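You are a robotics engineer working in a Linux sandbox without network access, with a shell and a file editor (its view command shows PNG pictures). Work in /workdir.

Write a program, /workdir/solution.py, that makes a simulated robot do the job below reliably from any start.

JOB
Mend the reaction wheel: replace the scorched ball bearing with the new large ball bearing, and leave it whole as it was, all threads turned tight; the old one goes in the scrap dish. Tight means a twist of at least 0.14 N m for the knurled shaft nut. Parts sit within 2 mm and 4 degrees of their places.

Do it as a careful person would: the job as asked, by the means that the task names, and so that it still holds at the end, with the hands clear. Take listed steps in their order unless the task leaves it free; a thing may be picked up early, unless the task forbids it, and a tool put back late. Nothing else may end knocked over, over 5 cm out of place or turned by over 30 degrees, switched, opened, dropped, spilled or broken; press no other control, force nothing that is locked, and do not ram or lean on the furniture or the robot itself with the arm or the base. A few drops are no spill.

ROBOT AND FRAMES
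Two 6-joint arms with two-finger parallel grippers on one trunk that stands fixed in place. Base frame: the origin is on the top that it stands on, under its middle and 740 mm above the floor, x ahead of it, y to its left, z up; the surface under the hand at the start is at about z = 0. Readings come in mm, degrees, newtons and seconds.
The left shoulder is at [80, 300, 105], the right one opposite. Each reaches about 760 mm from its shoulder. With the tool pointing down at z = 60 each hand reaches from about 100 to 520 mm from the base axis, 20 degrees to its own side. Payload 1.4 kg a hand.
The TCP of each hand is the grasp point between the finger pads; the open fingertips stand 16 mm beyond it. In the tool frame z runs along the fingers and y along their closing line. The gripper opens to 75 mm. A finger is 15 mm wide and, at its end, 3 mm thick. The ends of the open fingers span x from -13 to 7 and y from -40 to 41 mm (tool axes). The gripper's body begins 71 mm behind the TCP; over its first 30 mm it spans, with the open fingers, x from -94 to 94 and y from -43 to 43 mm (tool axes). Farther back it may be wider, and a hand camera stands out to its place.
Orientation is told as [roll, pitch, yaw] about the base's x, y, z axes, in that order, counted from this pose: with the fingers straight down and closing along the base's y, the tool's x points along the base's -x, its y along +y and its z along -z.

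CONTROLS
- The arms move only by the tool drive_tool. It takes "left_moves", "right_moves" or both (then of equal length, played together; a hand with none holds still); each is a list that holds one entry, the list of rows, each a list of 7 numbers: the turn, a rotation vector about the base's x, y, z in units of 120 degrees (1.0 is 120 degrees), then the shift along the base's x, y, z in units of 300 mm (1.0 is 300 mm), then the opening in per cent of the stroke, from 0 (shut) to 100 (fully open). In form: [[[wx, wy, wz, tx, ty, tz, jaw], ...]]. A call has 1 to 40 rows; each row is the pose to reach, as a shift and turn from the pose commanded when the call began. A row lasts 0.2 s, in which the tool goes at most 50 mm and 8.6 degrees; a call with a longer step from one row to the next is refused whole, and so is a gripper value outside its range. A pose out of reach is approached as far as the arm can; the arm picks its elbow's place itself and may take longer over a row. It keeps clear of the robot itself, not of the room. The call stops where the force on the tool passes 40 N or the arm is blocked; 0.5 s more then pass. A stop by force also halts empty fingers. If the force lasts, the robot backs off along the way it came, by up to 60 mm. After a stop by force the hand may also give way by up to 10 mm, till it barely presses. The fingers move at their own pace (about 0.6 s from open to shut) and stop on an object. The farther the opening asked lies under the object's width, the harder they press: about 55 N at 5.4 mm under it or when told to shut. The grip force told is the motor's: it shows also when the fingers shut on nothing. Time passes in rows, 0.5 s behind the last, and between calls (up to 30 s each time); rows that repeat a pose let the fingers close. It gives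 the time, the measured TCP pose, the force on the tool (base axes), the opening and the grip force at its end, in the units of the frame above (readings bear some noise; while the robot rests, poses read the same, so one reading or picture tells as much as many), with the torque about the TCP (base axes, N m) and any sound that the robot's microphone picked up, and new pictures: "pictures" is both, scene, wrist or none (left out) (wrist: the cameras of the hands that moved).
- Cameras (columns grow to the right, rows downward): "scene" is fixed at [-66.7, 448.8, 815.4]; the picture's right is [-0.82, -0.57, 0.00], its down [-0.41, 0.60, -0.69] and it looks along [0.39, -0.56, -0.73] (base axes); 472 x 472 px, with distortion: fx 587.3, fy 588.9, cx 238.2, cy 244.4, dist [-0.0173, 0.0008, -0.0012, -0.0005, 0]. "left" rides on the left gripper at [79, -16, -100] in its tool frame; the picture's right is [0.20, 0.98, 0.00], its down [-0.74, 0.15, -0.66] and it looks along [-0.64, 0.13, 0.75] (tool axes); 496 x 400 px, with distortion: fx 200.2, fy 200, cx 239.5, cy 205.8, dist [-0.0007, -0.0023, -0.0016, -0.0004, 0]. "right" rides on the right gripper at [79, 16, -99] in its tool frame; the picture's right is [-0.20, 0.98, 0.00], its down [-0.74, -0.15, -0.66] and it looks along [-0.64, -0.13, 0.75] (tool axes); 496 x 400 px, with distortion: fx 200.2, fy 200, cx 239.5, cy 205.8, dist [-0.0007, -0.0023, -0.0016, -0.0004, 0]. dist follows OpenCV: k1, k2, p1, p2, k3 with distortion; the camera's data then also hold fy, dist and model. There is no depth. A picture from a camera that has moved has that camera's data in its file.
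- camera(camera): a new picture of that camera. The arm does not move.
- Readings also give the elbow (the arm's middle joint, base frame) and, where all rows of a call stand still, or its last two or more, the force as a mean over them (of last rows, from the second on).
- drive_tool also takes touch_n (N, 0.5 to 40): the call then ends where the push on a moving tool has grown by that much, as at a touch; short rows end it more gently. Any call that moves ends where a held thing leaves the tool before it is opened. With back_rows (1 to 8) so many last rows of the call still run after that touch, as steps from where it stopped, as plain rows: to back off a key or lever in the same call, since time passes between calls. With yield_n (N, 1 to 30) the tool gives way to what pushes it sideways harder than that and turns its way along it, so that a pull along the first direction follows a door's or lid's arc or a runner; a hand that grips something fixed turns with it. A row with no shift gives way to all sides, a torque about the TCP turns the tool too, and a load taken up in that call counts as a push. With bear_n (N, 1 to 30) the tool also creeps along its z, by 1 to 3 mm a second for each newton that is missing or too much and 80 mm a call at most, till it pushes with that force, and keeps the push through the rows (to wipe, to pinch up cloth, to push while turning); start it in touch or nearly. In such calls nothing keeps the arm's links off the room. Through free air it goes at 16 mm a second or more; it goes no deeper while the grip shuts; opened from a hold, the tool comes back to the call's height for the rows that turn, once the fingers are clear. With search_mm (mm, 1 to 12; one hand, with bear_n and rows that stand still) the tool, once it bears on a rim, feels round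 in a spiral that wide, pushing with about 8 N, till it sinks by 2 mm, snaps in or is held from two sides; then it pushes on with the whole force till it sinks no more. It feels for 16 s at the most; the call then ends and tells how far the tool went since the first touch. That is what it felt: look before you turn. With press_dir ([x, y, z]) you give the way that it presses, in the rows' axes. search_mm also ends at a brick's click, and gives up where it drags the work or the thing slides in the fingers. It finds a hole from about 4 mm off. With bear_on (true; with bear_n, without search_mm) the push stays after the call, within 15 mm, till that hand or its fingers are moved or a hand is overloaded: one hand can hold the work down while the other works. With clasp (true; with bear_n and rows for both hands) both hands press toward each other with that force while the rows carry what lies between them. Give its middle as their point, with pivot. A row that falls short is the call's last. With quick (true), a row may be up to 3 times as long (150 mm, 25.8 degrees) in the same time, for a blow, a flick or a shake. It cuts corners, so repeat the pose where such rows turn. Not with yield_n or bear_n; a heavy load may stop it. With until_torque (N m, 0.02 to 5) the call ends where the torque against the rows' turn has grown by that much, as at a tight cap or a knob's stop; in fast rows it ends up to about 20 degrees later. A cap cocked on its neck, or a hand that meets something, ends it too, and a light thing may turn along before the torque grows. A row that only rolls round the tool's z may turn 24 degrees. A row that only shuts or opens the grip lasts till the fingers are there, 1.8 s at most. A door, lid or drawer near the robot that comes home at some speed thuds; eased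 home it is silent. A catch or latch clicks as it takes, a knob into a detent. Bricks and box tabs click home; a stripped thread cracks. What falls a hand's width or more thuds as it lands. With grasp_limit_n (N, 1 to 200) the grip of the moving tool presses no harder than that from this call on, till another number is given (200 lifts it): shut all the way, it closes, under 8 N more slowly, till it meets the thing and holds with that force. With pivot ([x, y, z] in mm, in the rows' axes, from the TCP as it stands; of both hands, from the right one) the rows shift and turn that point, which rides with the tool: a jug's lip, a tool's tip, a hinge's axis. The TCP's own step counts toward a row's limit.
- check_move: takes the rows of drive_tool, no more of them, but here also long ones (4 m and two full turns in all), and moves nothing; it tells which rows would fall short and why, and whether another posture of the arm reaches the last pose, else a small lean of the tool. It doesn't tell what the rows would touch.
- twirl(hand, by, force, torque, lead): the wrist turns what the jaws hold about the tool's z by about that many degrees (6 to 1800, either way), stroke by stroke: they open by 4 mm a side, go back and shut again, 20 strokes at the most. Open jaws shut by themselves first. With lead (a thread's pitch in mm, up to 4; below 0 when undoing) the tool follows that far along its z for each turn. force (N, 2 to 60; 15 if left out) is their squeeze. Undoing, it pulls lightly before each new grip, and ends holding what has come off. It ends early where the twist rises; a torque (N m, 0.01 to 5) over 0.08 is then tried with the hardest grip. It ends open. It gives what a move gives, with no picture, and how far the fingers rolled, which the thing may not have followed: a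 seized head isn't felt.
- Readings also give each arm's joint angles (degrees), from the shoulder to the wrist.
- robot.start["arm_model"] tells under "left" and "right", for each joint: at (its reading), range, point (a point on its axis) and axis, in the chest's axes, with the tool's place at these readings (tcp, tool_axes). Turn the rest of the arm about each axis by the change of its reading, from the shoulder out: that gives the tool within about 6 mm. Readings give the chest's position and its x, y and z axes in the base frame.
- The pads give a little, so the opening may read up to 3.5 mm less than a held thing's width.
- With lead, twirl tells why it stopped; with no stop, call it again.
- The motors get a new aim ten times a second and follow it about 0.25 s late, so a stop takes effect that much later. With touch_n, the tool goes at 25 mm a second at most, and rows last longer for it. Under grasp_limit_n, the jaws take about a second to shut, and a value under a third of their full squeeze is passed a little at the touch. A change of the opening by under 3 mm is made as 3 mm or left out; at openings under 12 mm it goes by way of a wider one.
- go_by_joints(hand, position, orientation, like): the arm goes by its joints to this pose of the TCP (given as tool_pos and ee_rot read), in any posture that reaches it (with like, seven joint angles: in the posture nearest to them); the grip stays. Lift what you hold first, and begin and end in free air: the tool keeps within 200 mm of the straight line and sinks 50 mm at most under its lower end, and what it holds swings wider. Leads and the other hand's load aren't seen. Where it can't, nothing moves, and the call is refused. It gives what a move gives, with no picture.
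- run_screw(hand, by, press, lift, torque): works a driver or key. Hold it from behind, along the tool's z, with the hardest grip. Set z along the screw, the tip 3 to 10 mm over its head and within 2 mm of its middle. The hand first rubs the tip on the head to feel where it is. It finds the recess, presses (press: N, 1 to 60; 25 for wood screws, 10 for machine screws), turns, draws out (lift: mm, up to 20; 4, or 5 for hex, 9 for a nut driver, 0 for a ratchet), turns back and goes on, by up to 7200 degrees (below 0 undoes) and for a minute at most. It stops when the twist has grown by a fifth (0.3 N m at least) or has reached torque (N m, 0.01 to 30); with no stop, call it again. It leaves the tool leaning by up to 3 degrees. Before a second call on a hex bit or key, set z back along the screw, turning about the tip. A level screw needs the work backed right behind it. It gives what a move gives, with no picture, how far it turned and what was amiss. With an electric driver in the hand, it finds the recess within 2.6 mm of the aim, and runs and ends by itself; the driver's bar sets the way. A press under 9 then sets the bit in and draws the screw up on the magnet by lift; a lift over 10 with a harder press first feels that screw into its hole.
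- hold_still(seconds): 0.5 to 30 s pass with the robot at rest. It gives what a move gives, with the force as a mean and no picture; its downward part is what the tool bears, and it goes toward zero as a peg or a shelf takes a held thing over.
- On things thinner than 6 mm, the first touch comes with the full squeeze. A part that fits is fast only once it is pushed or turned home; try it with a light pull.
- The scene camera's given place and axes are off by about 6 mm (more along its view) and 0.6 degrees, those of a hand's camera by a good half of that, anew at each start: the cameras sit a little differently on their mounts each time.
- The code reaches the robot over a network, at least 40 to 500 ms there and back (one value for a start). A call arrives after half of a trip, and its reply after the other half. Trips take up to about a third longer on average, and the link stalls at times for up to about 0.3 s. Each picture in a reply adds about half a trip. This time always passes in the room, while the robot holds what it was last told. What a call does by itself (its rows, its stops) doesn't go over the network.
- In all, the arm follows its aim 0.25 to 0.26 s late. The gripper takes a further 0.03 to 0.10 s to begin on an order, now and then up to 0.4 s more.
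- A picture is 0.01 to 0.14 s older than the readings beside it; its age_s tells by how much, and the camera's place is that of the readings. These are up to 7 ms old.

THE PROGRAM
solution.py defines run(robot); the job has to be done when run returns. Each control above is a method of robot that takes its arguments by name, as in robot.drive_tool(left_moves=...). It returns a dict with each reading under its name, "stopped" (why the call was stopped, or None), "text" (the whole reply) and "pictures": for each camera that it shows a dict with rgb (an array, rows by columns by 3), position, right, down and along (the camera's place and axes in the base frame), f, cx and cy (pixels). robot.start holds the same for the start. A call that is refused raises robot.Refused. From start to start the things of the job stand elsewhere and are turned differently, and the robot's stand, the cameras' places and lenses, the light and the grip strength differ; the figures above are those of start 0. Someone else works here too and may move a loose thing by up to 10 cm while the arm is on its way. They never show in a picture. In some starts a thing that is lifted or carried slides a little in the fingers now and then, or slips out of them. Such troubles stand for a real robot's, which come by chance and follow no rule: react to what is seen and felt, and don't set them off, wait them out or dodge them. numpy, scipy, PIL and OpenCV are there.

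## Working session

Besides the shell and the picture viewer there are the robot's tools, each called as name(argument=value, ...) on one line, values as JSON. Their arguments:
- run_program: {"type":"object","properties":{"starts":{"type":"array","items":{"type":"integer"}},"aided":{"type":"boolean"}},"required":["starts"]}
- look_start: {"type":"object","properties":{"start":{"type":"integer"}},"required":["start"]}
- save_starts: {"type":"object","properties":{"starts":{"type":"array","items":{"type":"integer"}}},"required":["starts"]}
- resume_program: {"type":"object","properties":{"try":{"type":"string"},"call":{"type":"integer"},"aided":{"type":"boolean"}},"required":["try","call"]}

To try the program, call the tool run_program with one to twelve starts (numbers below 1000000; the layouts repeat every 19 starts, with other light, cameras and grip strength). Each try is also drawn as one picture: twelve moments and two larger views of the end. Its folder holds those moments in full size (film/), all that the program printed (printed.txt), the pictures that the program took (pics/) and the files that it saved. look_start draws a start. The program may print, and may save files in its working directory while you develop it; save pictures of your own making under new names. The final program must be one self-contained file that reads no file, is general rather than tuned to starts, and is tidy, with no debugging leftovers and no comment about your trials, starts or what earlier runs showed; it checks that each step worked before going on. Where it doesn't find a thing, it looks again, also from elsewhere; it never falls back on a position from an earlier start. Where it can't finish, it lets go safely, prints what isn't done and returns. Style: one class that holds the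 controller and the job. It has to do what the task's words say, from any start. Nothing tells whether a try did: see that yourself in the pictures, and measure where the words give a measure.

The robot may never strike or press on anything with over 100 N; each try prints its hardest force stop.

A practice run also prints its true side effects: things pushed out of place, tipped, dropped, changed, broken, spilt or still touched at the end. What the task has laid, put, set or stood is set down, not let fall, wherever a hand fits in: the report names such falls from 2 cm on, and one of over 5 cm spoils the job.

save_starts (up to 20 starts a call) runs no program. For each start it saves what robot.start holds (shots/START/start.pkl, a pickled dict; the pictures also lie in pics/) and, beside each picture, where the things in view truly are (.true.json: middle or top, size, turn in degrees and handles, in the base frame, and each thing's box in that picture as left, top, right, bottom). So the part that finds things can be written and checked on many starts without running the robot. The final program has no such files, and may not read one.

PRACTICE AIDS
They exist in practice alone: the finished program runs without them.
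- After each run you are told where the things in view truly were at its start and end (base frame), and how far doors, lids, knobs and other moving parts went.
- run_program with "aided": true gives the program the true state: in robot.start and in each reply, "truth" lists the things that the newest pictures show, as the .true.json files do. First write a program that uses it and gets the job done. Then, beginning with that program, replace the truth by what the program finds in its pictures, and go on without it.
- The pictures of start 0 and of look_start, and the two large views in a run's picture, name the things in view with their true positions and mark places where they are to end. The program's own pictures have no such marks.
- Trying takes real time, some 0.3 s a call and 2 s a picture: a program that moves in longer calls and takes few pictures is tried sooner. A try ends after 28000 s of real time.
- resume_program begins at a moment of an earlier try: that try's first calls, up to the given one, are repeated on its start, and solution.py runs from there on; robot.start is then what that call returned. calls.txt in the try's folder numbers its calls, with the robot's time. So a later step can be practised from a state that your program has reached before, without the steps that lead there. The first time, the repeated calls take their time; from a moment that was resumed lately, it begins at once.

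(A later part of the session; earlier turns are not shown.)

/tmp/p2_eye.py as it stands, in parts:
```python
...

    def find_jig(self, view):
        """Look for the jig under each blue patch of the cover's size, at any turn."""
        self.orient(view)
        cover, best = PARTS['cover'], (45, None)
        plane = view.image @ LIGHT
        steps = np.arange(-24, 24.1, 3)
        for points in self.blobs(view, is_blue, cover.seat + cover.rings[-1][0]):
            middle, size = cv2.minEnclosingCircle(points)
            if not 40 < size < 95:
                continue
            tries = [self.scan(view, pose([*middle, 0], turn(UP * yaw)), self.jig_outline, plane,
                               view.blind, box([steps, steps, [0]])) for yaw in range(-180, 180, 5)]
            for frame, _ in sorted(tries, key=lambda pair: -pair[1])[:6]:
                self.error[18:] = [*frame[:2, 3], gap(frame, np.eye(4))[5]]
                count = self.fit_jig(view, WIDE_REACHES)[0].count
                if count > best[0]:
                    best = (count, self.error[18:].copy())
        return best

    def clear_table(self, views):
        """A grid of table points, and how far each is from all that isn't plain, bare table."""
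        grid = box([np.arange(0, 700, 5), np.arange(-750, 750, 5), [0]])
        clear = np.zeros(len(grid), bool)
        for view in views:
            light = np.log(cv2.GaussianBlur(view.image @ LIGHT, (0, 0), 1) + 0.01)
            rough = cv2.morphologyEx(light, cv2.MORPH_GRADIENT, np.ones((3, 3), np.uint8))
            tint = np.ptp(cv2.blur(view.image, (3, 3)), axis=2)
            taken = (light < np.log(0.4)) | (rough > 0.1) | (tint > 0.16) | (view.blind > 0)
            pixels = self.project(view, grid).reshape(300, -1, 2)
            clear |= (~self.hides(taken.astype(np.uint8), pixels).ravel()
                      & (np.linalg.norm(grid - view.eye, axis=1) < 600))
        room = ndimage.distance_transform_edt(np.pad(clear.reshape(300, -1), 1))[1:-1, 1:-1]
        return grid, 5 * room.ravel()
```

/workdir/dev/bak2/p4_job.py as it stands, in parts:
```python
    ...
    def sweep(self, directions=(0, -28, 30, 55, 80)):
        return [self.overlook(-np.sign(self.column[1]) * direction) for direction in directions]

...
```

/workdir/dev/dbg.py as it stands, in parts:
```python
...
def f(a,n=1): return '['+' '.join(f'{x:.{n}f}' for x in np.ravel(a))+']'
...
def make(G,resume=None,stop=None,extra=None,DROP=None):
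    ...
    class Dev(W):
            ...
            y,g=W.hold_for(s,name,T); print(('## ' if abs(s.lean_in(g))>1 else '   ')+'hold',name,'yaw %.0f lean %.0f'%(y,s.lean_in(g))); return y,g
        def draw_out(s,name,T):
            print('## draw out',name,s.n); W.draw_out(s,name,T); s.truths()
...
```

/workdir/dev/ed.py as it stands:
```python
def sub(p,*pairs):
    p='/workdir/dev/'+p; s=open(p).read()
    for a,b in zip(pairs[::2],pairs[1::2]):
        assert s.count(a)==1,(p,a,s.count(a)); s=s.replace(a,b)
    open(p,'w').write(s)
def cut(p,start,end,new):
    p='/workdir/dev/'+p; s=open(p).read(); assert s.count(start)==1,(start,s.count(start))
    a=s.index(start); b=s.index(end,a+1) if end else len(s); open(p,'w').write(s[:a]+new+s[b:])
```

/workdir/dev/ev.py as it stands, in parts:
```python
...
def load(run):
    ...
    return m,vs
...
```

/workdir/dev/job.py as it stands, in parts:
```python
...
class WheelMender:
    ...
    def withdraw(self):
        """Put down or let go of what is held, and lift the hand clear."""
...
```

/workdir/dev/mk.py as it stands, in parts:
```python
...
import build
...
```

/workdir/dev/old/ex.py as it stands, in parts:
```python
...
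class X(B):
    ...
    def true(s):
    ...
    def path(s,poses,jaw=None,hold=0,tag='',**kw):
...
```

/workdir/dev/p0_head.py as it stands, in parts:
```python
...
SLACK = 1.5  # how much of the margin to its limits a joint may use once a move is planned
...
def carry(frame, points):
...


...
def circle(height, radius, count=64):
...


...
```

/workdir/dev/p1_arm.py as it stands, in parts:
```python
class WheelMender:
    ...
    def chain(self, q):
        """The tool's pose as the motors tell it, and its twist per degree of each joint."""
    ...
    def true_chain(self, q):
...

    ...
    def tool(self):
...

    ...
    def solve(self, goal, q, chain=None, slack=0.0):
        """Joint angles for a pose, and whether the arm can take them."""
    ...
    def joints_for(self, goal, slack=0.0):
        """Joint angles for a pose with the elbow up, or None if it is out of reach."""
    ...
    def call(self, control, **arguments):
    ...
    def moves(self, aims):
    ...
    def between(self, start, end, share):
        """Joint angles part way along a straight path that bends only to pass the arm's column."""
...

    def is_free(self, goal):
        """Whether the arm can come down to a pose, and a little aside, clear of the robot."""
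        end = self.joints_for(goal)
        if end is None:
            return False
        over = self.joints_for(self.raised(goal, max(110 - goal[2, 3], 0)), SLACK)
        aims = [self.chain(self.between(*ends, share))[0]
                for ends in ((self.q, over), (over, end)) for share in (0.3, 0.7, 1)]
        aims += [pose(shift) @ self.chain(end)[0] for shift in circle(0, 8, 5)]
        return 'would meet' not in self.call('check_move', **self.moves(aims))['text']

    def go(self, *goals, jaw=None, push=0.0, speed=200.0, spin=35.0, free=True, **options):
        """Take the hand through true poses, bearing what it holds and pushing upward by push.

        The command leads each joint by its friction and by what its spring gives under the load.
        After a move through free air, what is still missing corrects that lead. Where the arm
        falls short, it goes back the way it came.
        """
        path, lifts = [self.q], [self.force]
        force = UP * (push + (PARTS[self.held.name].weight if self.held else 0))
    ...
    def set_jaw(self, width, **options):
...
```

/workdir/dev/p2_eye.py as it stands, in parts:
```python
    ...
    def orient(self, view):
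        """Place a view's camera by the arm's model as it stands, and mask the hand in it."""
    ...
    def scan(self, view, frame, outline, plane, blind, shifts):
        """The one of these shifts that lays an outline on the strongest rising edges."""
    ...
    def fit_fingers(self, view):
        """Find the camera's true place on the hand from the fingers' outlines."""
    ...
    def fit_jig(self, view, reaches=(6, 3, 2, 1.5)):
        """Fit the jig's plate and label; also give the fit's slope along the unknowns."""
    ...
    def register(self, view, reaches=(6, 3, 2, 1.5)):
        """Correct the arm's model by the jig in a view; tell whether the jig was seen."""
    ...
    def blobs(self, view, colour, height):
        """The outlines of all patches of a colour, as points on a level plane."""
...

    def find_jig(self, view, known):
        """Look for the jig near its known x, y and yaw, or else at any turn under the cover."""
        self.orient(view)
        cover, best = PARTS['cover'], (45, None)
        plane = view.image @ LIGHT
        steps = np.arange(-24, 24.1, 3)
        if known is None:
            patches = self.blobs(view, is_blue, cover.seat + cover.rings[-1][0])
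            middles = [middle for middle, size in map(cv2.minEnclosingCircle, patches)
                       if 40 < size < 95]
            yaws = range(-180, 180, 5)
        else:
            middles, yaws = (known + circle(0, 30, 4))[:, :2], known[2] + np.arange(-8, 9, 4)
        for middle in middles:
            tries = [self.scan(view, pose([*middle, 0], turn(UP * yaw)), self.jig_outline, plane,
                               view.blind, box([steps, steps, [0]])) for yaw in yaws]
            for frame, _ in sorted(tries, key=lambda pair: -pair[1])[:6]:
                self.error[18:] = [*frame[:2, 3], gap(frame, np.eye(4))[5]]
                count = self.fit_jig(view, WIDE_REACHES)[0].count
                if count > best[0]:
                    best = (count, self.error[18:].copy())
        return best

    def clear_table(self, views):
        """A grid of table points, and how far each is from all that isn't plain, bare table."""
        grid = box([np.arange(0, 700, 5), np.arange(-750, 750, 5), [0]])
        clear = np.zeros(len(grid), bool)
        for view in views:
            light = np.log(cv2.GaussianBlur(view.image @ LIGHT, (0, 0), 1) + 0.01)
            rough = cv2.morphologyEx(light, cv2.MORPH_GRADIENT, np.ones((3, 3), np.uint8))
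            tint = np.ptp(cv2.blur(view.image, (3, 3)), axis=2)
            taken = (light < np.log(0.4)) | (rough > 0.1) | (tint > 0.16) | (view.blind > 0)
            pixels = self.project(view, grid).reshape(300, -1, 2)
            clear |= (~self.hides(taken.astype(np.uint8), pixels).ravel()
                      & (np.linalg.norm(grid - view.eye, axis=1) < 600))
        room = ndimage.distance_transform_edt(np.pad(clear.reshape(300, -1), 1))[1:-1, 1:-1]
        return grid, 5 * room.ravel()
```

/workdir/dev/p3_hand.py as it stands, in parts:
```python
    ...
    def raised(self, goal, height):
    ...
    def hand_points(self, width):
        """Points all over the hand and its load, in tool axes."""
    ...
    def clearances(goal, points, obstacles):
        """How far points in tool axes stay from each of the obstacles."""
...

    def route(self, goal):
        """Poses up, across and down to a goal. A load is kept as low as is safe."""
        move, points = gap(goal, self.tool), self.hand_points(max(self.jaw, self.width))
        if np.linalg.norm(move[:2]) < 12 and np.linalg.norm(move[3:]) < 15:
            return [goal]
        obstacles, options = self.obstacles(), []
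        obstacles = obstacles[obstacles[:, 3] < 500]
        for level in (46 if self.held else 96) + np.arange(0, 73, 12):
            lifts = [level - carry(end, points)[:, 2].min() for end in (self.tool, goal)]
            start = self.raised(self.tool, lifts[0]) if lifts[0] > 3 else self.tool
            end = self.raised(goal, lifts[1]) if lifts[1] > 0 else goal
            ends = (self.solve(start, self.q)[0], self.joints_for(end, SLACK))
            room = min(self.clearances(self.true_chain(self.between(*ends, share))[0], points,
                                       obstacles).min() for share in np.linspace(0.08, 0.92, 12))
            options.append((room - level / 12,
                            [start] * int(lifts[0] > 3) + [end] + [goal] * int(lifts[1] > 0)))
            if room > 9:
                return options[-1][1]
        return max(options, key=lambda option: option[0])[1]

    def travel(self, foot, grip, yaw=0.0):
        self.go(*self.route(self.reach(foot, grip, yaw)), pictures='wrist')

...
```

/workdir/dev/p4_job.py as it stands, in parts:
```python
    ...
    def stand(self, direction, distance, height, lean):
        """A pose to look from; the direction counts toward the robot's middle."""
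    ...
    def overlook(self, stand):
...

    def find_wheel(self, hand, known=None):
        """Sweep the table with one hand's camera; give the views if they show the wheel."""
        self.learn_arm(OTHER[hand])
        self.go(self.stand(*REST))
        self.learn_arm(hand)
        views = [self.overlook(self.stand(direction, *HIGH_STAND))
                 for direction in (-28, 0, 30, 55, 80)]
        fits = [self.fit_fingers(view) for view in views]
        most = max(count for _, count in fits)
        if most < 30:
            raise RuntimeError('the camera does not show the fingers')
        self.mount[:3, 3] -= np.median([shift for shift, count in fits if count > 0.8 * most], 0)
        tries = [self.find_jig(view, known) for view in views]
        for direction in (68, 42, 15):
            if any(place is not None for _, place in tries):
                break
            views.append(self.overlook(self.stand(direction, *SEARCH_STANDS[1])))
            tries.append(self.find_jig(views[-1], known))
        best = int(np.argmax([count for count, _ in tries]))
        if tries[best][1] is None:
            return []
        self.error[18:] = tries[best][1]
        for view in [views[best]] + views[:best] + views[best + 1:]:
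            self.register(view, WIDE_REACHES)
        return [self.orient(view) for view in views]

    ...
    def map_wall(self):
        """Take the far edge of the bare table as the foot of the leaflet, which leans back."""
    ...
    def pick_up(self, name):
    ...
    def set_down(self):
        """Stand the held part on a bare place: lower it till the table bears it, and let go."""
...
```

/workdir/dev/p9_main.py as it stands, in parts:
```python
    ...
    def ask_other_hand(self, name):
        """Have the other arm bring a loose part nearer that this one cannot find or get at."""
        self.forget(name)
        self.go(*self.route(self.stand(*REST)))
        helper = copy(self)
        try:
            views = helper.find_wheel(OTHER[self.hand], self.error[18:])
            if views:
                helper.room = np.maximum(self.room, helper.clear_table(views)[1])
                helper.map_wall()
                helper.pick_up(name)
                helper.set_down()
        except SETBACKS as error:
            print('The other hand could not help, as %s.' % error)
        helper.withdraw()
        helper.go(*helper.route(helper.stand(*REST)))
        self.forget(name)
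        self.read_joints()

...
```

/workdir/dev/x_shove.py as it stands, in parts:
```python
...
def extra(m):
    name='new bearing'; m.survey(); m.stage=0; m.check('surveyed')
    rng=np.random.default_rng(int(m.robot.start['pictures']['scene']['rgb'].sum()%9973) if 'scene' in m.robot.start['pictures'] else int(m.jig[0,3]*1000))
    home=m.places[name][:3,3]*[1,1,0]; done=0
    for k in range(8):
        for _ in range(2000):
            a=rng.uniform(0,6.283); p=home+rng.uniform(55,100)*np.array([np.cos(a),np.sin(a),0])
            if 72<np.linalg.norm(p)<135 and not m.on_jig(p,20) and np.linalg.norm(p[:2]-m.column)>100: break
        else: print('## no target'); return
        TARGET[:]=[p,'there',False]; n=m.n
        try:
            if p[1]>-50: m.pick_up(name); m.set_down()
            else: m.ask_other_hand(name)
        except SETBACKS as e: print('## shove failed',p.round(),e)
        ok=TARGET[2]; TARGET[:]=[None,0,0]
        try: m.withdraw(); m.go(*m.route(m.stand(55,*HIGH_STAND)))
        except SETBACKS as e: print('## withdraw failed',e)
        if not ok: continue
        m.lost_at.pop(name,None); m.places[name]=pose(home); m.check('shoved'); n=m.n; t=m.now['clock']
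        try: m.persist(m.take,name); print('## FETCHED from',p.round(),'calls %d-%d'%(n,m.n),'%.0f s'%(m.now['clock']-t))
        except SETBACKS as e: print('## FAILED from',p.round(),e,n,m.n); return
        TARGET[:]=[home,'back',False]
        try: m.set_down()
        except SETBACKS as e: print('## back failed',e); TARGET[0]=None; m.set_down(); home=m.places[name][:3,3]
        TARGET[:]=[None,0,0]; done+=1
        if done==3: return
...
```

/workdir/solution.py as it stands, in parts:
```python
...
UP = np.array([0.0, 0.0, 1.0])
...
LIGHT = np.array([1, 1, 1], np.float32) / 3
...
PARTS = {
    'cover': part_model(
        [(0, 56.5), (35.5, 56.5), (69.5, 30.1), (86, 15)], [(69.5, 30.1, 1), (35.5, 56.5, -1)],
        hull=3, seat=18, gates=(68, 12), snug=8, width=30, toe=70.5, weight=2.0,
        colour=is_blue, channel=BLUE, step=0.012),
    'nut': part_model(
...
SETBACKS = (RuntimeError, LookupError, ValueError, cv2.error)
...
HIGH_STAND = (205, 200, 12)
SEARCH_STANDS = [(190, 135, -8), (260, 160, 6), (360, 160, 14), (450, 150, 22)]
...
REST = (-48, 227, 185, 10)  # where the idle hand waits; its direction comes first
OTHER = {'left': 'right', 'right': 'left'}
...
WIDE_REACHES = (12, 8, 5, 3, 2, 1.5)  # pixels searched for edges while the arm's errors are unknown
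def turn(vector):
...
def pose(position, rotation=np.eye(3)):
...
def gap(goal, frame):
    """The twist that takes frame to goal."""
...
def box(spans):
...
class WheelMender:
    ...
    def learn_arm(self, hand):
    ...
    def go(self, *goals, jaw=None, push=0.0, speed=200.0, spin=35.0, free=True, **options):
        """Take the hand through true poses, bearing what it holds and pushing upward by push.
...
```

```bash
cd /workdir; cp dev/final_057.py solution.py
python3 - <<'E'
import sys; sys.path.insert(0,'/workdir/dev')
from ed import *
cut('p2_eye.py','    def find_jig(self, view, known):','    def clear_table(self, views):','''    def find_jig(self, view):
        """Look for the jig under the blue cover, at any turn; give the fit's count and place."""
        self.orient(view)
        cover, best = PARTS['cover'], (75, None)
        plane, steps = view.image @ LIGHT, np.arange(-24, 24.1, 3)
        patches = self.blobs(view, is_blue, cover.seat + cover.rings[-1][0])
        for middle in [middle for middle, size in map(cv2.minEnclosingCircle, patches)
                       if 40 < size < 95]:
            tries = [self.scan(view, pose([*middle, 0], turn(UP * yaw)), self.jig_outline, plane,
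                               view.blind, box([steps, steps, [0]])) for yaw in range(-180, 180, 5)]
            for frame, _ in sorted(tries, key=lambda pair: -pair[1])[:6]:
                self.error[18:] = [*frame[:2, 3], gap(frame, np.eye(4))[5]]
                count = self.fit_jig(view, WIDE_REACHES)[0].count
                if count > best[0]:
                    best = (count, self.error[18:].copy())
        return best

    def find_errors(self, views, place):
        """Learn the arm's errors, its wrist's first, from views of the jig at a known place."""
        self.error[18:], self.doubt[18:, 18:] = place, np.diag(np.square([5, 5, 1]))
        steps = np.arange(-9, 9.1, 3)

        def score(view):
            shifts = box([steps, steps, [0]]) @ self.orient(view).camera[:3, :3].T
            return self.scan(view, self.jig, self.jig_outline, view.image @ LIGHT, view.blind,
                             shifts)[1]

        def total(zeros):
            self.error[3:6] = zeros
            return sum(map(score, views))

        self.error[3:6] = max(box([np.arange(-7.5, 7.6, 2.5)] * 3), key=total)
        ranked = sorted(views, key=score, reverse=True)
        if sum(self.register(view, WIDE_REACHES) for view in ranked) < 2:
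            raise RuntimeError('it does not see the wheel')
        return [self.orient(view) for view in views]

''')
cut('p4_job.py','    def find_wheel(self, hand, known=None):','        best = int(np.argmax([count for count, _ in tries]))','''    def sweep(self, hand):
        """Views of the table from one hand's camera, which also tell its true place on the hand."""
        self.learn_arm(OTHER[hand])
        self.go(self.stand(*REST))
        self.learn_arm(hand)
        views = [self.overlook(self.stand(direction, *HIGH_STAND))
                 for direction in (-28, 0, 30, 55, 80)]
        fits = [self.fit_fingers(view) for view in views]
        most = max(count for _, count in fits)
        if most < 30:
            raise RuntimeError('the camera does not show the fingers')
        self.mount[:3, 3] -= np.median([shift for shift, count in fits if count > 0.8 * most], 0)
        return views

    def find_wheel(self, hand):
        """Look for the wheel with one hand's camera; give the views if they show it."""
        views = self.sweep(hand)
        tries = [self.find_jig(view) for view in views]
        for direction in (68, 42, 15):
            if any(place is not None for _, place in tries):
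                break
            views.append(self.overlook(self.stand(direction, *SEARCH_STANDS[1])))
            tries.append(self.find_jig(views[-1]))
''')
cut('p9_main.py','            views = helper.find_wheel(','        except SETBACKS as error:\n            print(\'The other hand','''            views = helper.find_errors(helper.sweep(OTHER[self.hand]), self.error[18:])
            helper.room = np.maximum(self.room, helper.clear_table(views)[1])
            helper.map_wall()
            helper.pick_up(name)
            helper.set_down()
''')
E
sed -n 14,40p dev/p9_main.py; grep -n "^==\|^##\|!!\|go \[" runs/060_start4/log.txt | sed -n 20,90p | cut -c1-260
```

```text
        self.rise(max(140 - self.tool[2, 3], 0))
        if name not in self.places:
            self.travel(self.over_seat('cover', 50), self.shaft_grip('cover'))
            self.check_shaft(self.look(), name)

    def ask_other_hand(self, name):
        """Have the other arm bring a loose part nearer that this one cannot find or get at."""
        self.forget(name)
        self.go(*self.route(self.stand(*REST)))
        helper = copy(self)
        try:
            views = helper.find_errors(helper.sweep(OTHER[self.hand]), self.error[18:])
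            helper.room = np.maximum(self.room, helper.clear_table(views)[1])
            helper.map_wall()
            helper.pick_up(name)
            helper.set_down()
        except SETBACKS as error:
            print('The other hand could not help, as %s.' % error)
        helper.withdraw()
        helper.go(*helper.route(helper.stand(*REST)))
        self.forget(name)
        self.read_joints()

    def persist(self, action, name):
        setback = None
        for _ in range(ATTEMPTS):
            try:
52:== shoved: checkpoint 23 t=45 bias [0.04 0.06 -0.13 -0.53 0.04 -0.19] lag [0.52 0.59 0.65 0.60 0.44 0.62] err [-0.1 0.5 -0.6 0.2 0.1 -1.6] jig [273.2 182.4 0.4] {'dish': '[56 -287]', 'new bearing': '[-217 -56]'}
55: 25 t49 go [-217.9 -55.7 50.0] miss [-0.7 2.8 0.5 0.3 0.1 0.0] F [0.1 -1.0 2.4] Tz 0.00 w 51.3 
60: 27 t54 go [-170.4 -132.9 50.5] miss [-1.1 2.1 1.2 0.4 0.0 0.2] F [-0.5 -1.5 0.5] Tz 0.04 w 51.3 
64: 28 t56 go [-172.3 -127.4 20.6] miss [0.4 -1.5 -1.0 -0.1 -0.0 0.0] F [1.0 1.2 4.3] Tz -0.05 w 51.3 
67: 29 t56 go [-172.7 -127.1 19.7] miss [0.7 -1.6 -1.9 -0.2 0.0 0.0] F [-0.1 4.2 1.6] Tz 0.00 w 51.3 
70: 30 t57 go [-173.3 -127.1 20.3] miss [-0.0 -1.3 -1.5 -0.1 0.1 0.3] F [-0.6 1.9 1.4] Tz 0.02 w 51.3 
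73: 31 t58 go [-173.2 -127.2 20.2] miss [0.0 -1.6 -1.3 -0.3 -0.2 0.1] F [-0.3 2.9 1.7] Tz -0.04 w 51.3 
77: 33 t60 go [-174.8 -126.9 39.8] miss [-0.6 2.4 1.9 0.1 0.0 -0.1] F [-1.2 0.6 -2.0] Tz -0.05 w 30.6 
81:## FETCHED from [101.  49.   0.] calls 23-33 15 s
82: 35 t64 go [-217.8 -55.0 34.5] miss [1.3 3.7 2.8 0.4 0.0 -0.1] F [0.2 -0.6 0.9] Tz 0.02 w 30.6 
84: 36 t66 go [-217.7 -55.6 18.5] miss [0.7 4.4 -2.5 0.5 -0.3 -0.2] F [-1.0 -2.5 9.0] Tz 0.00 w 30.6 {'push': -1.4}
86: 38 t68 go [-218.5 -60.0 46.3] miss [-1.8 1.9 -0.3 1.0 0.2 -0.1] F [-0.6 -0.3 -1.1] Tz 0.03 w 43.9 
87:## hold new bearing yaw 75 lean 30
88: 44 t74 go [-221.9 -55.3 51.4] miss [1.2 2.4 -0.5 0.5 -0.2 -0.4] F [-1.6 -0.7 1.2] Tz 0.05 w 51.7 
92: 45 t76 go [-219.3 -57.5 20.0] miss [-0.2 0.2 -1.0 0.3 -0.1 -0.2] F [-2.2 0.7 5.1] Tz 0.09 w 51.7 
95: 46 t77 go [-218.8 -57.2 18.2] miss [-0.6 -0.6 -2.5 0.4 0.3 0.2] F [-2.0 3.7 7.7] Tz -0.02 w 51.3 
98: 47 t78 go [-218.4 -57.1 17.9] miss [-0.5 -0.5 -2.4 -0.1 0.3 0.2] F [-2.0 4.1 9.8] Tz -0.10 w 51.3 
101: 48 t79 go [-218.8 -56.7 17.9] miss [-1.0 -0.6 -2.2 -0.1 0.4 0.2] F [-2.3 5.2 10.9] Tz -0.05 w 51.3 
104: 49 t80 go [-218.3 -56.8 17.6] miss [-0.7 -0.7 -2.4 -0.1 0.4 0.4] F [-2.4 4.2 11.8] Tz -0.09 w 51.3 
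108: 51 t82 go [-218.1 -58.6 37.9] miss [1.3 4.8 2.1 1.3 -0.8 -0.3] F [1.1 -0.6 -1.4] Tz -0.04 w 30.6 
112: 52 t87 go [-294.0 -89.2 37.1] miss [3.1 0.0 5.1 -0.7 -0.8 0.7] F [-1.2 -0.3 1.6] Tz 0.08 w 30.6 
114: 53 t88 go [-294.0 -89.2 21.1] miss [2.8 2.8 -3.0 0.4 -0.9 0.2] F [0.6 2.2 8.3] Tz -0.07 w 30.6 {'push': -1.4}
116: 55 t90 go [-293.2 -91.3 49.1] miss [1.4 5.0 -1.9 1.3 -0.7 -0.3] F [0.2 -1.1 0.0] Tz -0.05 w 44.5 
118:   !! 57 None ["left hand out of reach, approached as far as the arm can: row 9 (row 9: the arm would meet the robot's body; short by 3.0 mm and 0.0 degrees)"]
119: 58 t96 go [-294.4 -96.1 51.2] miss [2.1 2.1 0.1 0.0 -0.3 -0.3] F [-0.8 0.3 0.6] Tz 0.02 w 75.1 
120:## withdraw failed a move was cut short: left hand out of reach, approached as far as the arm can
121:== shoved: checkpoint 58 t=96 bias [-0.48 0.21 0.23 -1.21 -0.33 -0.07] lag [0.37 0.67 0.82 0.37 0.56 0.37] err [-0.0 0.5 -0.2 0.1 -0.1 -1.9] jig [272.5 181.1 -0.1] {'dish': '[59 -285]', 'new bearing': '[-216 -57]'}
124:   !! 63 None ["left hand out of reach, approached as far as the arm can: row 19 (row 19: the arm would meet the robot's body; short by 4.0 mm and 4.0 degrees)"]
125: 64 t107 go [-296.5 -98.2 51.2] miss [0.3 1.1 0.8 0.3 -0.0 0.3] F [0.4 -0.9 1.2] Tz 0.02 w 52.0 
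127:== recover: checkpoint 64 t=107 bias [-0.47 0.20 0.10 -0.94 -0.31 0.09] lag [0.38 0.67 0.75 0.22 0.56 0.45] err [-0.0 0.5 -0.2 0.1 -0.1 -1.9] jig [272.5 181.1 -0.1] {'dish': '[59 -285]', 'new bearing': '[-216 -57]'}
130:   !! 66 None ["left hand out of reach, approached as far as the arm can: row 7 (row 7: the arm would meet the robot's body; short by 11.0 mm and 0.0 degrees)"]
131: 67 t112 go [-296.5 -98.9 49.1] miss [1.0 1.6 0.1 -0.0 0.2 -0.8] F [0.9 0.7 1.5] Tz -0.01 w 66.0 
133:== recover: checkpoint 67 t=112 bias [-0.62 -0.07 0.33 -0.99 -0.58 -0.18] lag [0.29 0.52 0.88 0.25 0.41 0.33] err [-0.0 0.5 -0.2 0.1 -0.1 -1.9] jig [272.5 181.1 -0.1] {'dish': '[59 -285]', 'new bearing': '[-216 -57]'}
136:   !! 69 None ["left hand out of reach, approached as far as the arm can: row 5 (row 5: the arm would meet the robot's body; short by 9.0 mm and 0.0 degrees)"]
137: 70 t116 go [-297.4 -100.3 47.2] miss [-0.7 -1.0 -3.4 0.6 -0.4 -0.2] F [-0.5 -0.1 1.5] Tz 0.00 w 75.1 
139:== recover: checkpoint 70 t=116 bias [-0.62 0.20 0.28 -1.21 -0.61 -0.28] lag [0.29 0.67 0.85 0.38 0.40 0.33] err [-0.0 0.5 -0.2 0.1 -0.1 -1.9] jig [272.5 181.1 -0.1] {'dish': '[59 -285]', 'new bearing': '[-216 -57]'}
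142: 72 t119 go [-296.7 -99.2 140.0] miss [1.7 3.5 -4.6 0.9 -0.7 0.1] F [0.4 0.7 -0.9] Tz -0.02 w 75.1 
143:== recovered: checkpoint 72 t=119 bias [-0.62 0.20 0.28 -1.21 -0.61 -0.28] lag [0.29 0.67 0.85 0.38 0.40 0.33] err [-0.0 0.5 -0.2 0.1 -0.1 -1.9] jig [272.5 181.1 -0.1] {'dish': '[59 -285]', 'new bearing': '[-216 -57]'}
145: 73 t127 go [-60.8 287.6 185.0] miss [-1.9 -6.0 -3.7 -0.6 1.3 0.1] F [-1.6 -0.9 -1.4] Tz -0.06 w 75.1 
146: 74 t128 go [212.1 468.8 185.0] miss [0.6 -3.1 -3.2 -0.2 0.4 0.1] F [0.2 0.3 0.4] Tz -0.02 w 75.1 
147: 75 t129 go [241.2 -396.1 200.0] miss [0.4 -0.8 0.6 0.1 0.1 0.2] F [-0.1 -0.6 -1.6] Tz 0.06 w 75.1 {'jaw': 75}
148: 76 t131 go [265.2 -299.9 200.0] miss [-0.9 -0.7 1.4 -0.3 -0.2 -0.4] F [-1.2 -0.8 -1.6] Tz -0.02 w 75.1 {'jaw': 75}
149: 77 t134 go [237.7 -197.4 200.0] miss [-1.0 0.2 -1.0 0.2 0.1 -0.1] F [-1.4 -2.0 -1.9] Tz 0.05 w 75.1 {'jaw': 75}
150: 78 t135 go [177.8 -132.0 200.0] miss [1.8 0.5 1.4 -0.0 -0.2 0.1] F [-0.2 -1.8 -2.5] Tz 0.01 w 75.1 {'jaw': 75}
151: 79 t137 go [95.8 -98.0 200.0] miss [0.2 -0.3 1.2 0.2 -0.1 -0.0] F [0.0 -1.9 -1.3] Tz -0.01 w 75.1 {'jaw': 75}
157: 81 t147 go [-210.8 -63.1 59.5] miss [0.3 0.7 -2.0 -0.1 0.1 -0.0] F [-0.2 -0.7 0.9] Tz 0.00 w 75.1 
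159: 83 t151 go [-213.2 -65.6 59.5] miss [0.3 1.9 -0.1 0.2 -0.0 0.0] F [-0.7 0.5 0.6] Tz 0.04 w 75.1 
161: 86 t159 go [-222.4 -61.5 60.7] miss [-0.0 -1.0 1.6 0.3 -0.0 -0.0] F [0.3 2.2 1.3] Tz 0.01 w 75.1 
163: 89 t164 go [-309.8 -52.1 64.3] miss [0.2 0.3 5.5 0.6 0.1 0.5] F [0.3 0.9 0.4] Tz -0.04 w 75.1 
165: 104 t170 go [-310.5 -51.2 64.3] miss [0.2 0.2 -0.4 0.0 -0.1 0.1] F [1.0 -1.3 0.1] Tz 0.02 w 75.1 
167:## inspect new bearing 79-104 at [-215 -63] est [-295 -95 8] tilt 2 true [-291 -94 5] tilt 0
170: 236 t190 go [-307.2 -50.3 165.0] miss [-0.4 -0.5 -5.2 -0.5 -0.1 0.1] F [0.4 -0.6 -0.1] Tz -0.04 w 75.1 
171:   !! 237 None ["right hand out of reach, approached as far as the arm can: row 7 (row 7: the arm would meet the robot's body; short by 5.0 mm and 0.0 degrees)"]
172: 238 t194 go [-306.9 -49.9 170.2] miss [-6.4 2.7 -5.2 -0.3 0.1 0.9] F [-0.3 1.0 0.7] Tz -0.05 w 75.1 
174:== recover: checkpoint 238 t=194 bias [-0.35 0.10 0.55 -0.99 -0.34 -0.01] lag [0.23 0.62 0.70 0.50 0.55 0.47] err [-0.0 0.5 -0.2 0.1 -0.1 -1.9] jig [272.5 181.1 -0.1] {'dish': '[59 -285]', 'new bearing': '[-296 -89]'}
177: 240 t195 go [-61.5 290.4 185.8] miss [0.3 -0.5 0.0 0.0 -0.0 -0.1] F [0.6 -1.7 -0.4] Tz -0.03 w 75.1 
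178:== recovered: checkpoint 240 t=195 bias [-0.35 0.10 0.55 -0.99 -0.34 -0.01] lag [0.23 0.62 0.70 0.50 0.55 0.47] err [-0.0 0.5 -0.2 0.1 -0.1 -1.9] jig [272.5 181.1 -0.1] {'dish': '[59 -285]', 'new bearing': '[-296 -89]'}
180: 241 t196 go [-60.8 287.6 185.0] miss [-2.9 -1.9 -1.5 0.2 1.0 0.5] F [-0.8 -0.9 -0.7] Tz -0.08 w 75.1 
181: 242 t197 go [212.1 468.8 185.0] miss [0.3 -1.4 -3.1 -0.5 0.5 -0.1] F [0.6 1.2 0.9] Tz 0.05 w 75.1 
182:   !! 243 None ["right hand out of reach, approached as far as the arm can: row 8 (row 8: the arm would meet the robot's body; short by 20.0 mm and 2.0 degrees)"]
183: 244 t201 go [-30.4 125.6 177.7] miss [-1.3 3.9 -1.5 -0.1 0.3 1.1] F [0.6 -3.5 -1.6] Tz -0.04 w 75.1 
186: 246 t203 go [-29.1 121.7 179.3] miss [0.2 0.3 -0.1 0.0 -0.1 -0.0] F [1.2 -0.3 -0.4] Tz 0.00 w 75.1 
187:   !! 247 None ["right hand out of reach, approached as far as the arm can: row 7 (row 7: the arm would meet the robot's body; short by 14.0 mm and 1.0 degrees)"]
188: 248 t207 go [-29.4 121.4 179.4] miss [-2.3 2.0 -1.6 0.2 -0.3 0.4] F [-0.2 -1.2 -0.9] Tz -0.06 w 75.1 
190:== recover: checkpoint 248 t=207 bias [-0.19 -0.05 0.82 -0.89 -0.07 0.26] lag [0.31 0.70 0.85 0.44 0.40 0.62] err [-0.0 0.5 -0.2 0.1 -0.1 -1.9] jig [272.5 181.1 -0.1] {'dish': '[59 -285]'}
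193: 250 t208 go [-60.4 290.6 187.6] miss [0.2 0.1 -0.9 -0.2 0.2 -0.0] F [1.0 0.5 -0.7] Tz 0.03 w 75.1 
194: 251 t213 go [-1.8 1.0 155.1] miss [-1.4 -0.9 -1.4 0.9 0.2 -0.8] F [-1.2 1.6 -0.3] Tz 0.01 w 75.1 
198:== recovered: checkpoint 251 t=213 bias [0.08 0.12 0.83 -0.78 0.20 0.21] lag [0.46 0.79 0.85 0.38 0.25 0.65] err [-0.1 0.5 -0.3 0.0 -0.1 -1.9] jig [272.3 181.4 0.0] {'dish': '[59 -286]'}
200: 252 t217 go [-59.9 287.5 185.0] miss [-1.2 -3.3 -0.7 -0.1 -0.0 -0.3] F [-0.4 -1.4 -0.8] Tz -0.04 w 75.1 
201: 253 t218 go [212.1 468.8 185.0] miss [2.2 -0.8 -2.8 -0.3 0.4 -0.3] F [0.5 1.1 0.3] Tz 0.02 w 75.1 
202:   !! 254 None ["right hand out of reach, approached as far as the arm can: row 8 (row 8: the arm would meet the robot's body; short by 30.0 mm and 2.0 degrees)"]
```

View /workdir/runs/060_start4/film.png

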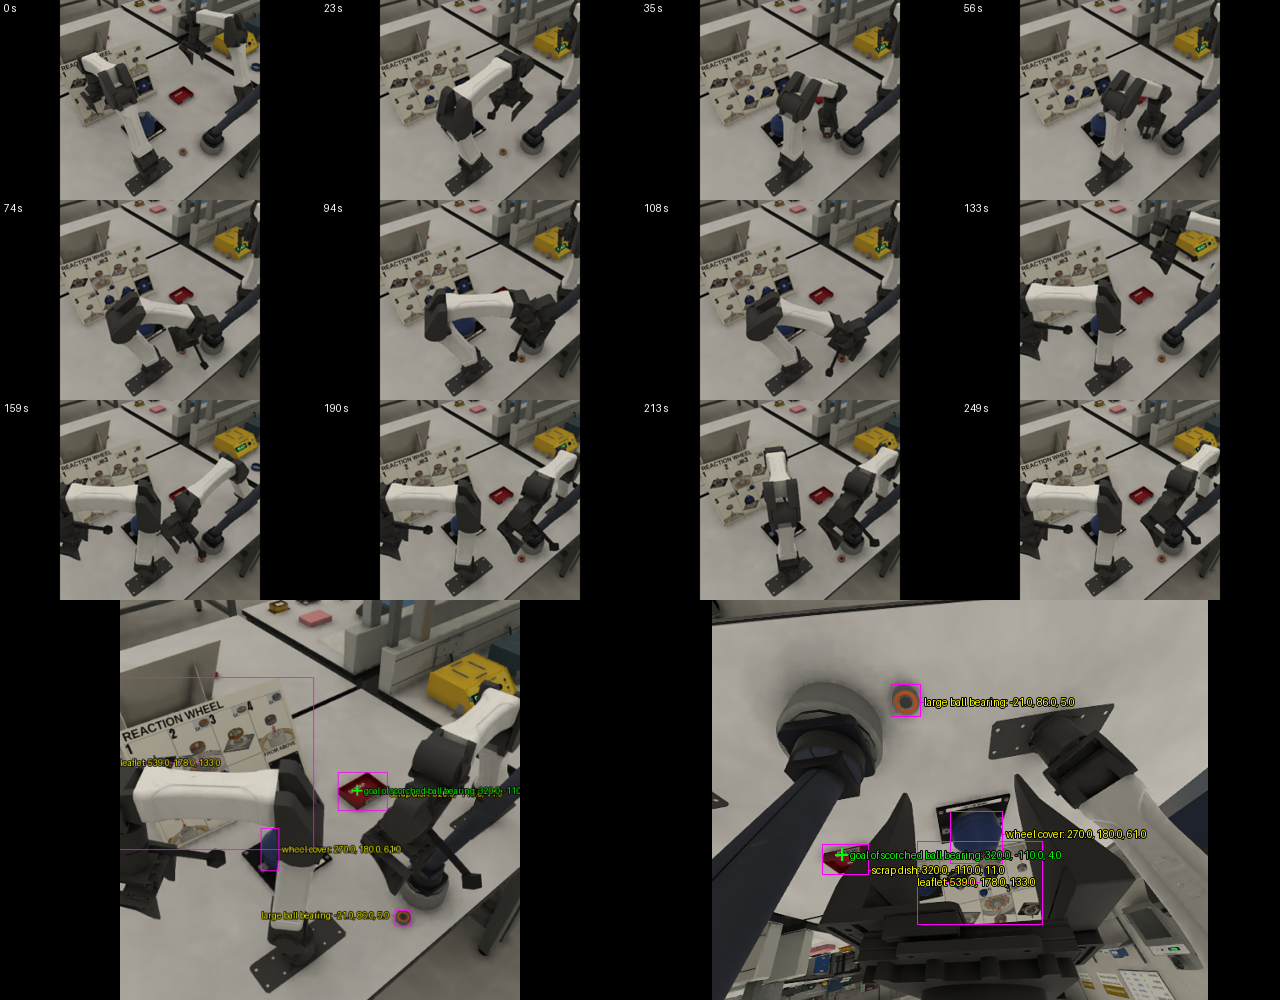

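```bash
cd /workdir; python3 - <<'E'
import sys; sys.path.insert(0,'/workdir/dev')
from ed import *
cut('p1_arm.py','    def is_free(self, goal):','    def go(self, *goals','''    def can_pass(self, goals, aside=0):
        """Whether the arm can go through poses, and aside of the last one, clear of the robot."""
        joints = [self.q] + [self.joints_for(goal, SLACK) for goal in goals]
        if any(q is None for q in joints):
            return False
        aims = [self.chain(self.between(*ends, share))[0]
                for ends in zip(joints, joints[1:]) for share in (0.2, 0.4, 0.6, 0.8, 1)]
        aims += [pose(shift) @ aims[-1] for shift in circle(0, aside, 5)]
        return 'would meet' not in self.call('check_move', **self.moves(aims))['text']

    def is_free(self, goal):
        """Whether the arm can come down to a pose, and a little aside, clear of the robot."""
        return self.joints_for(goal) is not None and self.can_pass(
            [self.raised(goal, max(110 - goal[2, 3], 0)), goal], 8)

''')
cut('p3_hand.py','    def route(self, goal):','    def travel(self, foot','''    def crossing(self, goal):
        """Poses over the hand and over a goal with a clear way between; a load is kept low."""
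        points, obstacles = self.hand_points(max(self.jaw, self.width)), self.obstacles()
        obstacles, options = obstacles[obstacles[:, 3] < 500], []
        for level in (46 if self.held else 96) + np.arange(0, 73, 12):
            lifts = [level - carry(end, points)[:, 2].min() for end in (self.tool, goal)]
            ups = [self.raised(self.tool, lifts[0])] if lifts[0] > 3 else []
            downs = [self.raised(goal, lifts[1]), goal] if lifts[1] > 0 else [goal]
            ends = (self.solve(ups[0], self.q)[0] if ups else self.q,
                    self.joints_for(downs[0], SLACK))
            room = min(self.clearances(self.true_chain(self.between(*ends, share))[0], points,
                                       obstacles).min() for share in np.linspace(0.08, 0.92, 12))
            if room > 9:
                return ups, downs
            options.append((room - level / 12, ups, downs))
        return max(options, key=lambda option: option[0])[1:]

    def route(self, goal):
        """Poses up, across and down to a goal; round the mast where that bars the straight way."""
        move = gap(goal, self.tool)
        if np.linalg.norm(move[:2]) < 12 and np.linalg.norm(move[3:]) < 15:
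            return [goal]
        ups, downs = self.crossing(goal)
        ends = (ups[0] if ups else self.tool, downs[0])
        for shifts in product((None, [130, 0, 0], [0, -70 * self.inward, 0]), repeat=2):
            vias = [self.raised(pose(shift) @ end, max(150 - end[2, 3], 0))
                    for shift, end in zip(shifts, ends) if shift]
            if self.can_pass(ups + vias + downs):
                return ups + vias + downs
        return ups + downs

''')
sub('dbg.py',"        def draw_out(s,name,T):","""        def route(s,goal):
            n=s.n; r=W.route(s,goal)
            if s.n-n>1: print('## detour' if s.n-n<9 or len(r)>3 else '## barred',n,s.n-n,s.hand,f(s.tool[:3,3],0),[f(x[:3,3],0) for x in r])
            return r
        def draw_out(s,name,T):""")
s=open('/workdir/dev/x_shove.py').read()
s=s.replace("if 72<np.linalg.norm(p)<135 and","if 72<np.linalg.norm(p)<135 and p[0]<max(45,home[0]-70) and")
s=s.replace("try: m.withdraw(); m.go(*m.route(m.stand(55,*HIGH_STAND)))","try:\n            if m.held: m.withdraw()\n            m.go(*m.route(m.stand(55,*HIGH_STAND))); m.set_jaw(75)")
open('/workdir/dev/x_shove.py','w').write(s)
E
python3 dev/mk.py extra=dev/x_shove.py; awk 'length>100' dev/p[0-9]_*.py
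python3 - <<'E'
import json,glob
for s in range(19):
    try:
        t=json.load(open(glob.glob(f'/workdir/shots/{s}/**/*scene*.true.json',recursive=True)[0]))
        t=t if isinstance(t,list) else t.get('things',t)
        print(s,{x['name'][:9]:[round(c) for c in x['centre'][:2]] for x in t if 'centre' in x and x['name'][:4] in('larg','whee')})
    except Exception as e: print(s,e)
E
```

```text
0 {'large bal': [182, -40], 'wheel cov': [270, 80]}
1 {'large bal': [108, -43], 'wheel cov': [170, 80]}
2 {'large bal': [137, -141], 'wheel cov': [220, 30]}
3 {'large bal': [280, -59], 'wheel cov': [270, 80]}
4 {'large bal': [53, 124], 'wheel cov': [270, 180]}
5 {'large bal': [99, -89], 'wheel cov': [270, 80]}
6 {'large bal': [121, -24], 'wheel cov': [270, 80]}
7 {'large bal': [165, -135], 'wheel cov': [220, 80]}
8 {'large bal': [361, -66], 'wheel cov': [270, 80]}
9 {'large bal': [212, -89], 'wheel cov': [170, 80]}
10 {'large bal': [194, -114], 'wheel cov': [270, 30]}
11 {'large bal': [73, 106], 'wheel cov': [270, 180]}
12 {'large bal': [78, -52], 'wheel cov': [220, 130]}
13 {'large bal': [89, -87], 'wheel cov': [270, 80]}
14 {'large bal': [86, 70], 'wheel cov': [220, 130]}
15 {'large bal': [326, -56], 'wheel cov': [270, 80]}
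16 {'large bal': [128, 80], 'wheel cov': [270, 80]}
17 {'large bal': [129, 48], 'wheel cov': [270, 80]}
18 {'large bal': [126, 196], 'wheel cov': [270, 180]}
```

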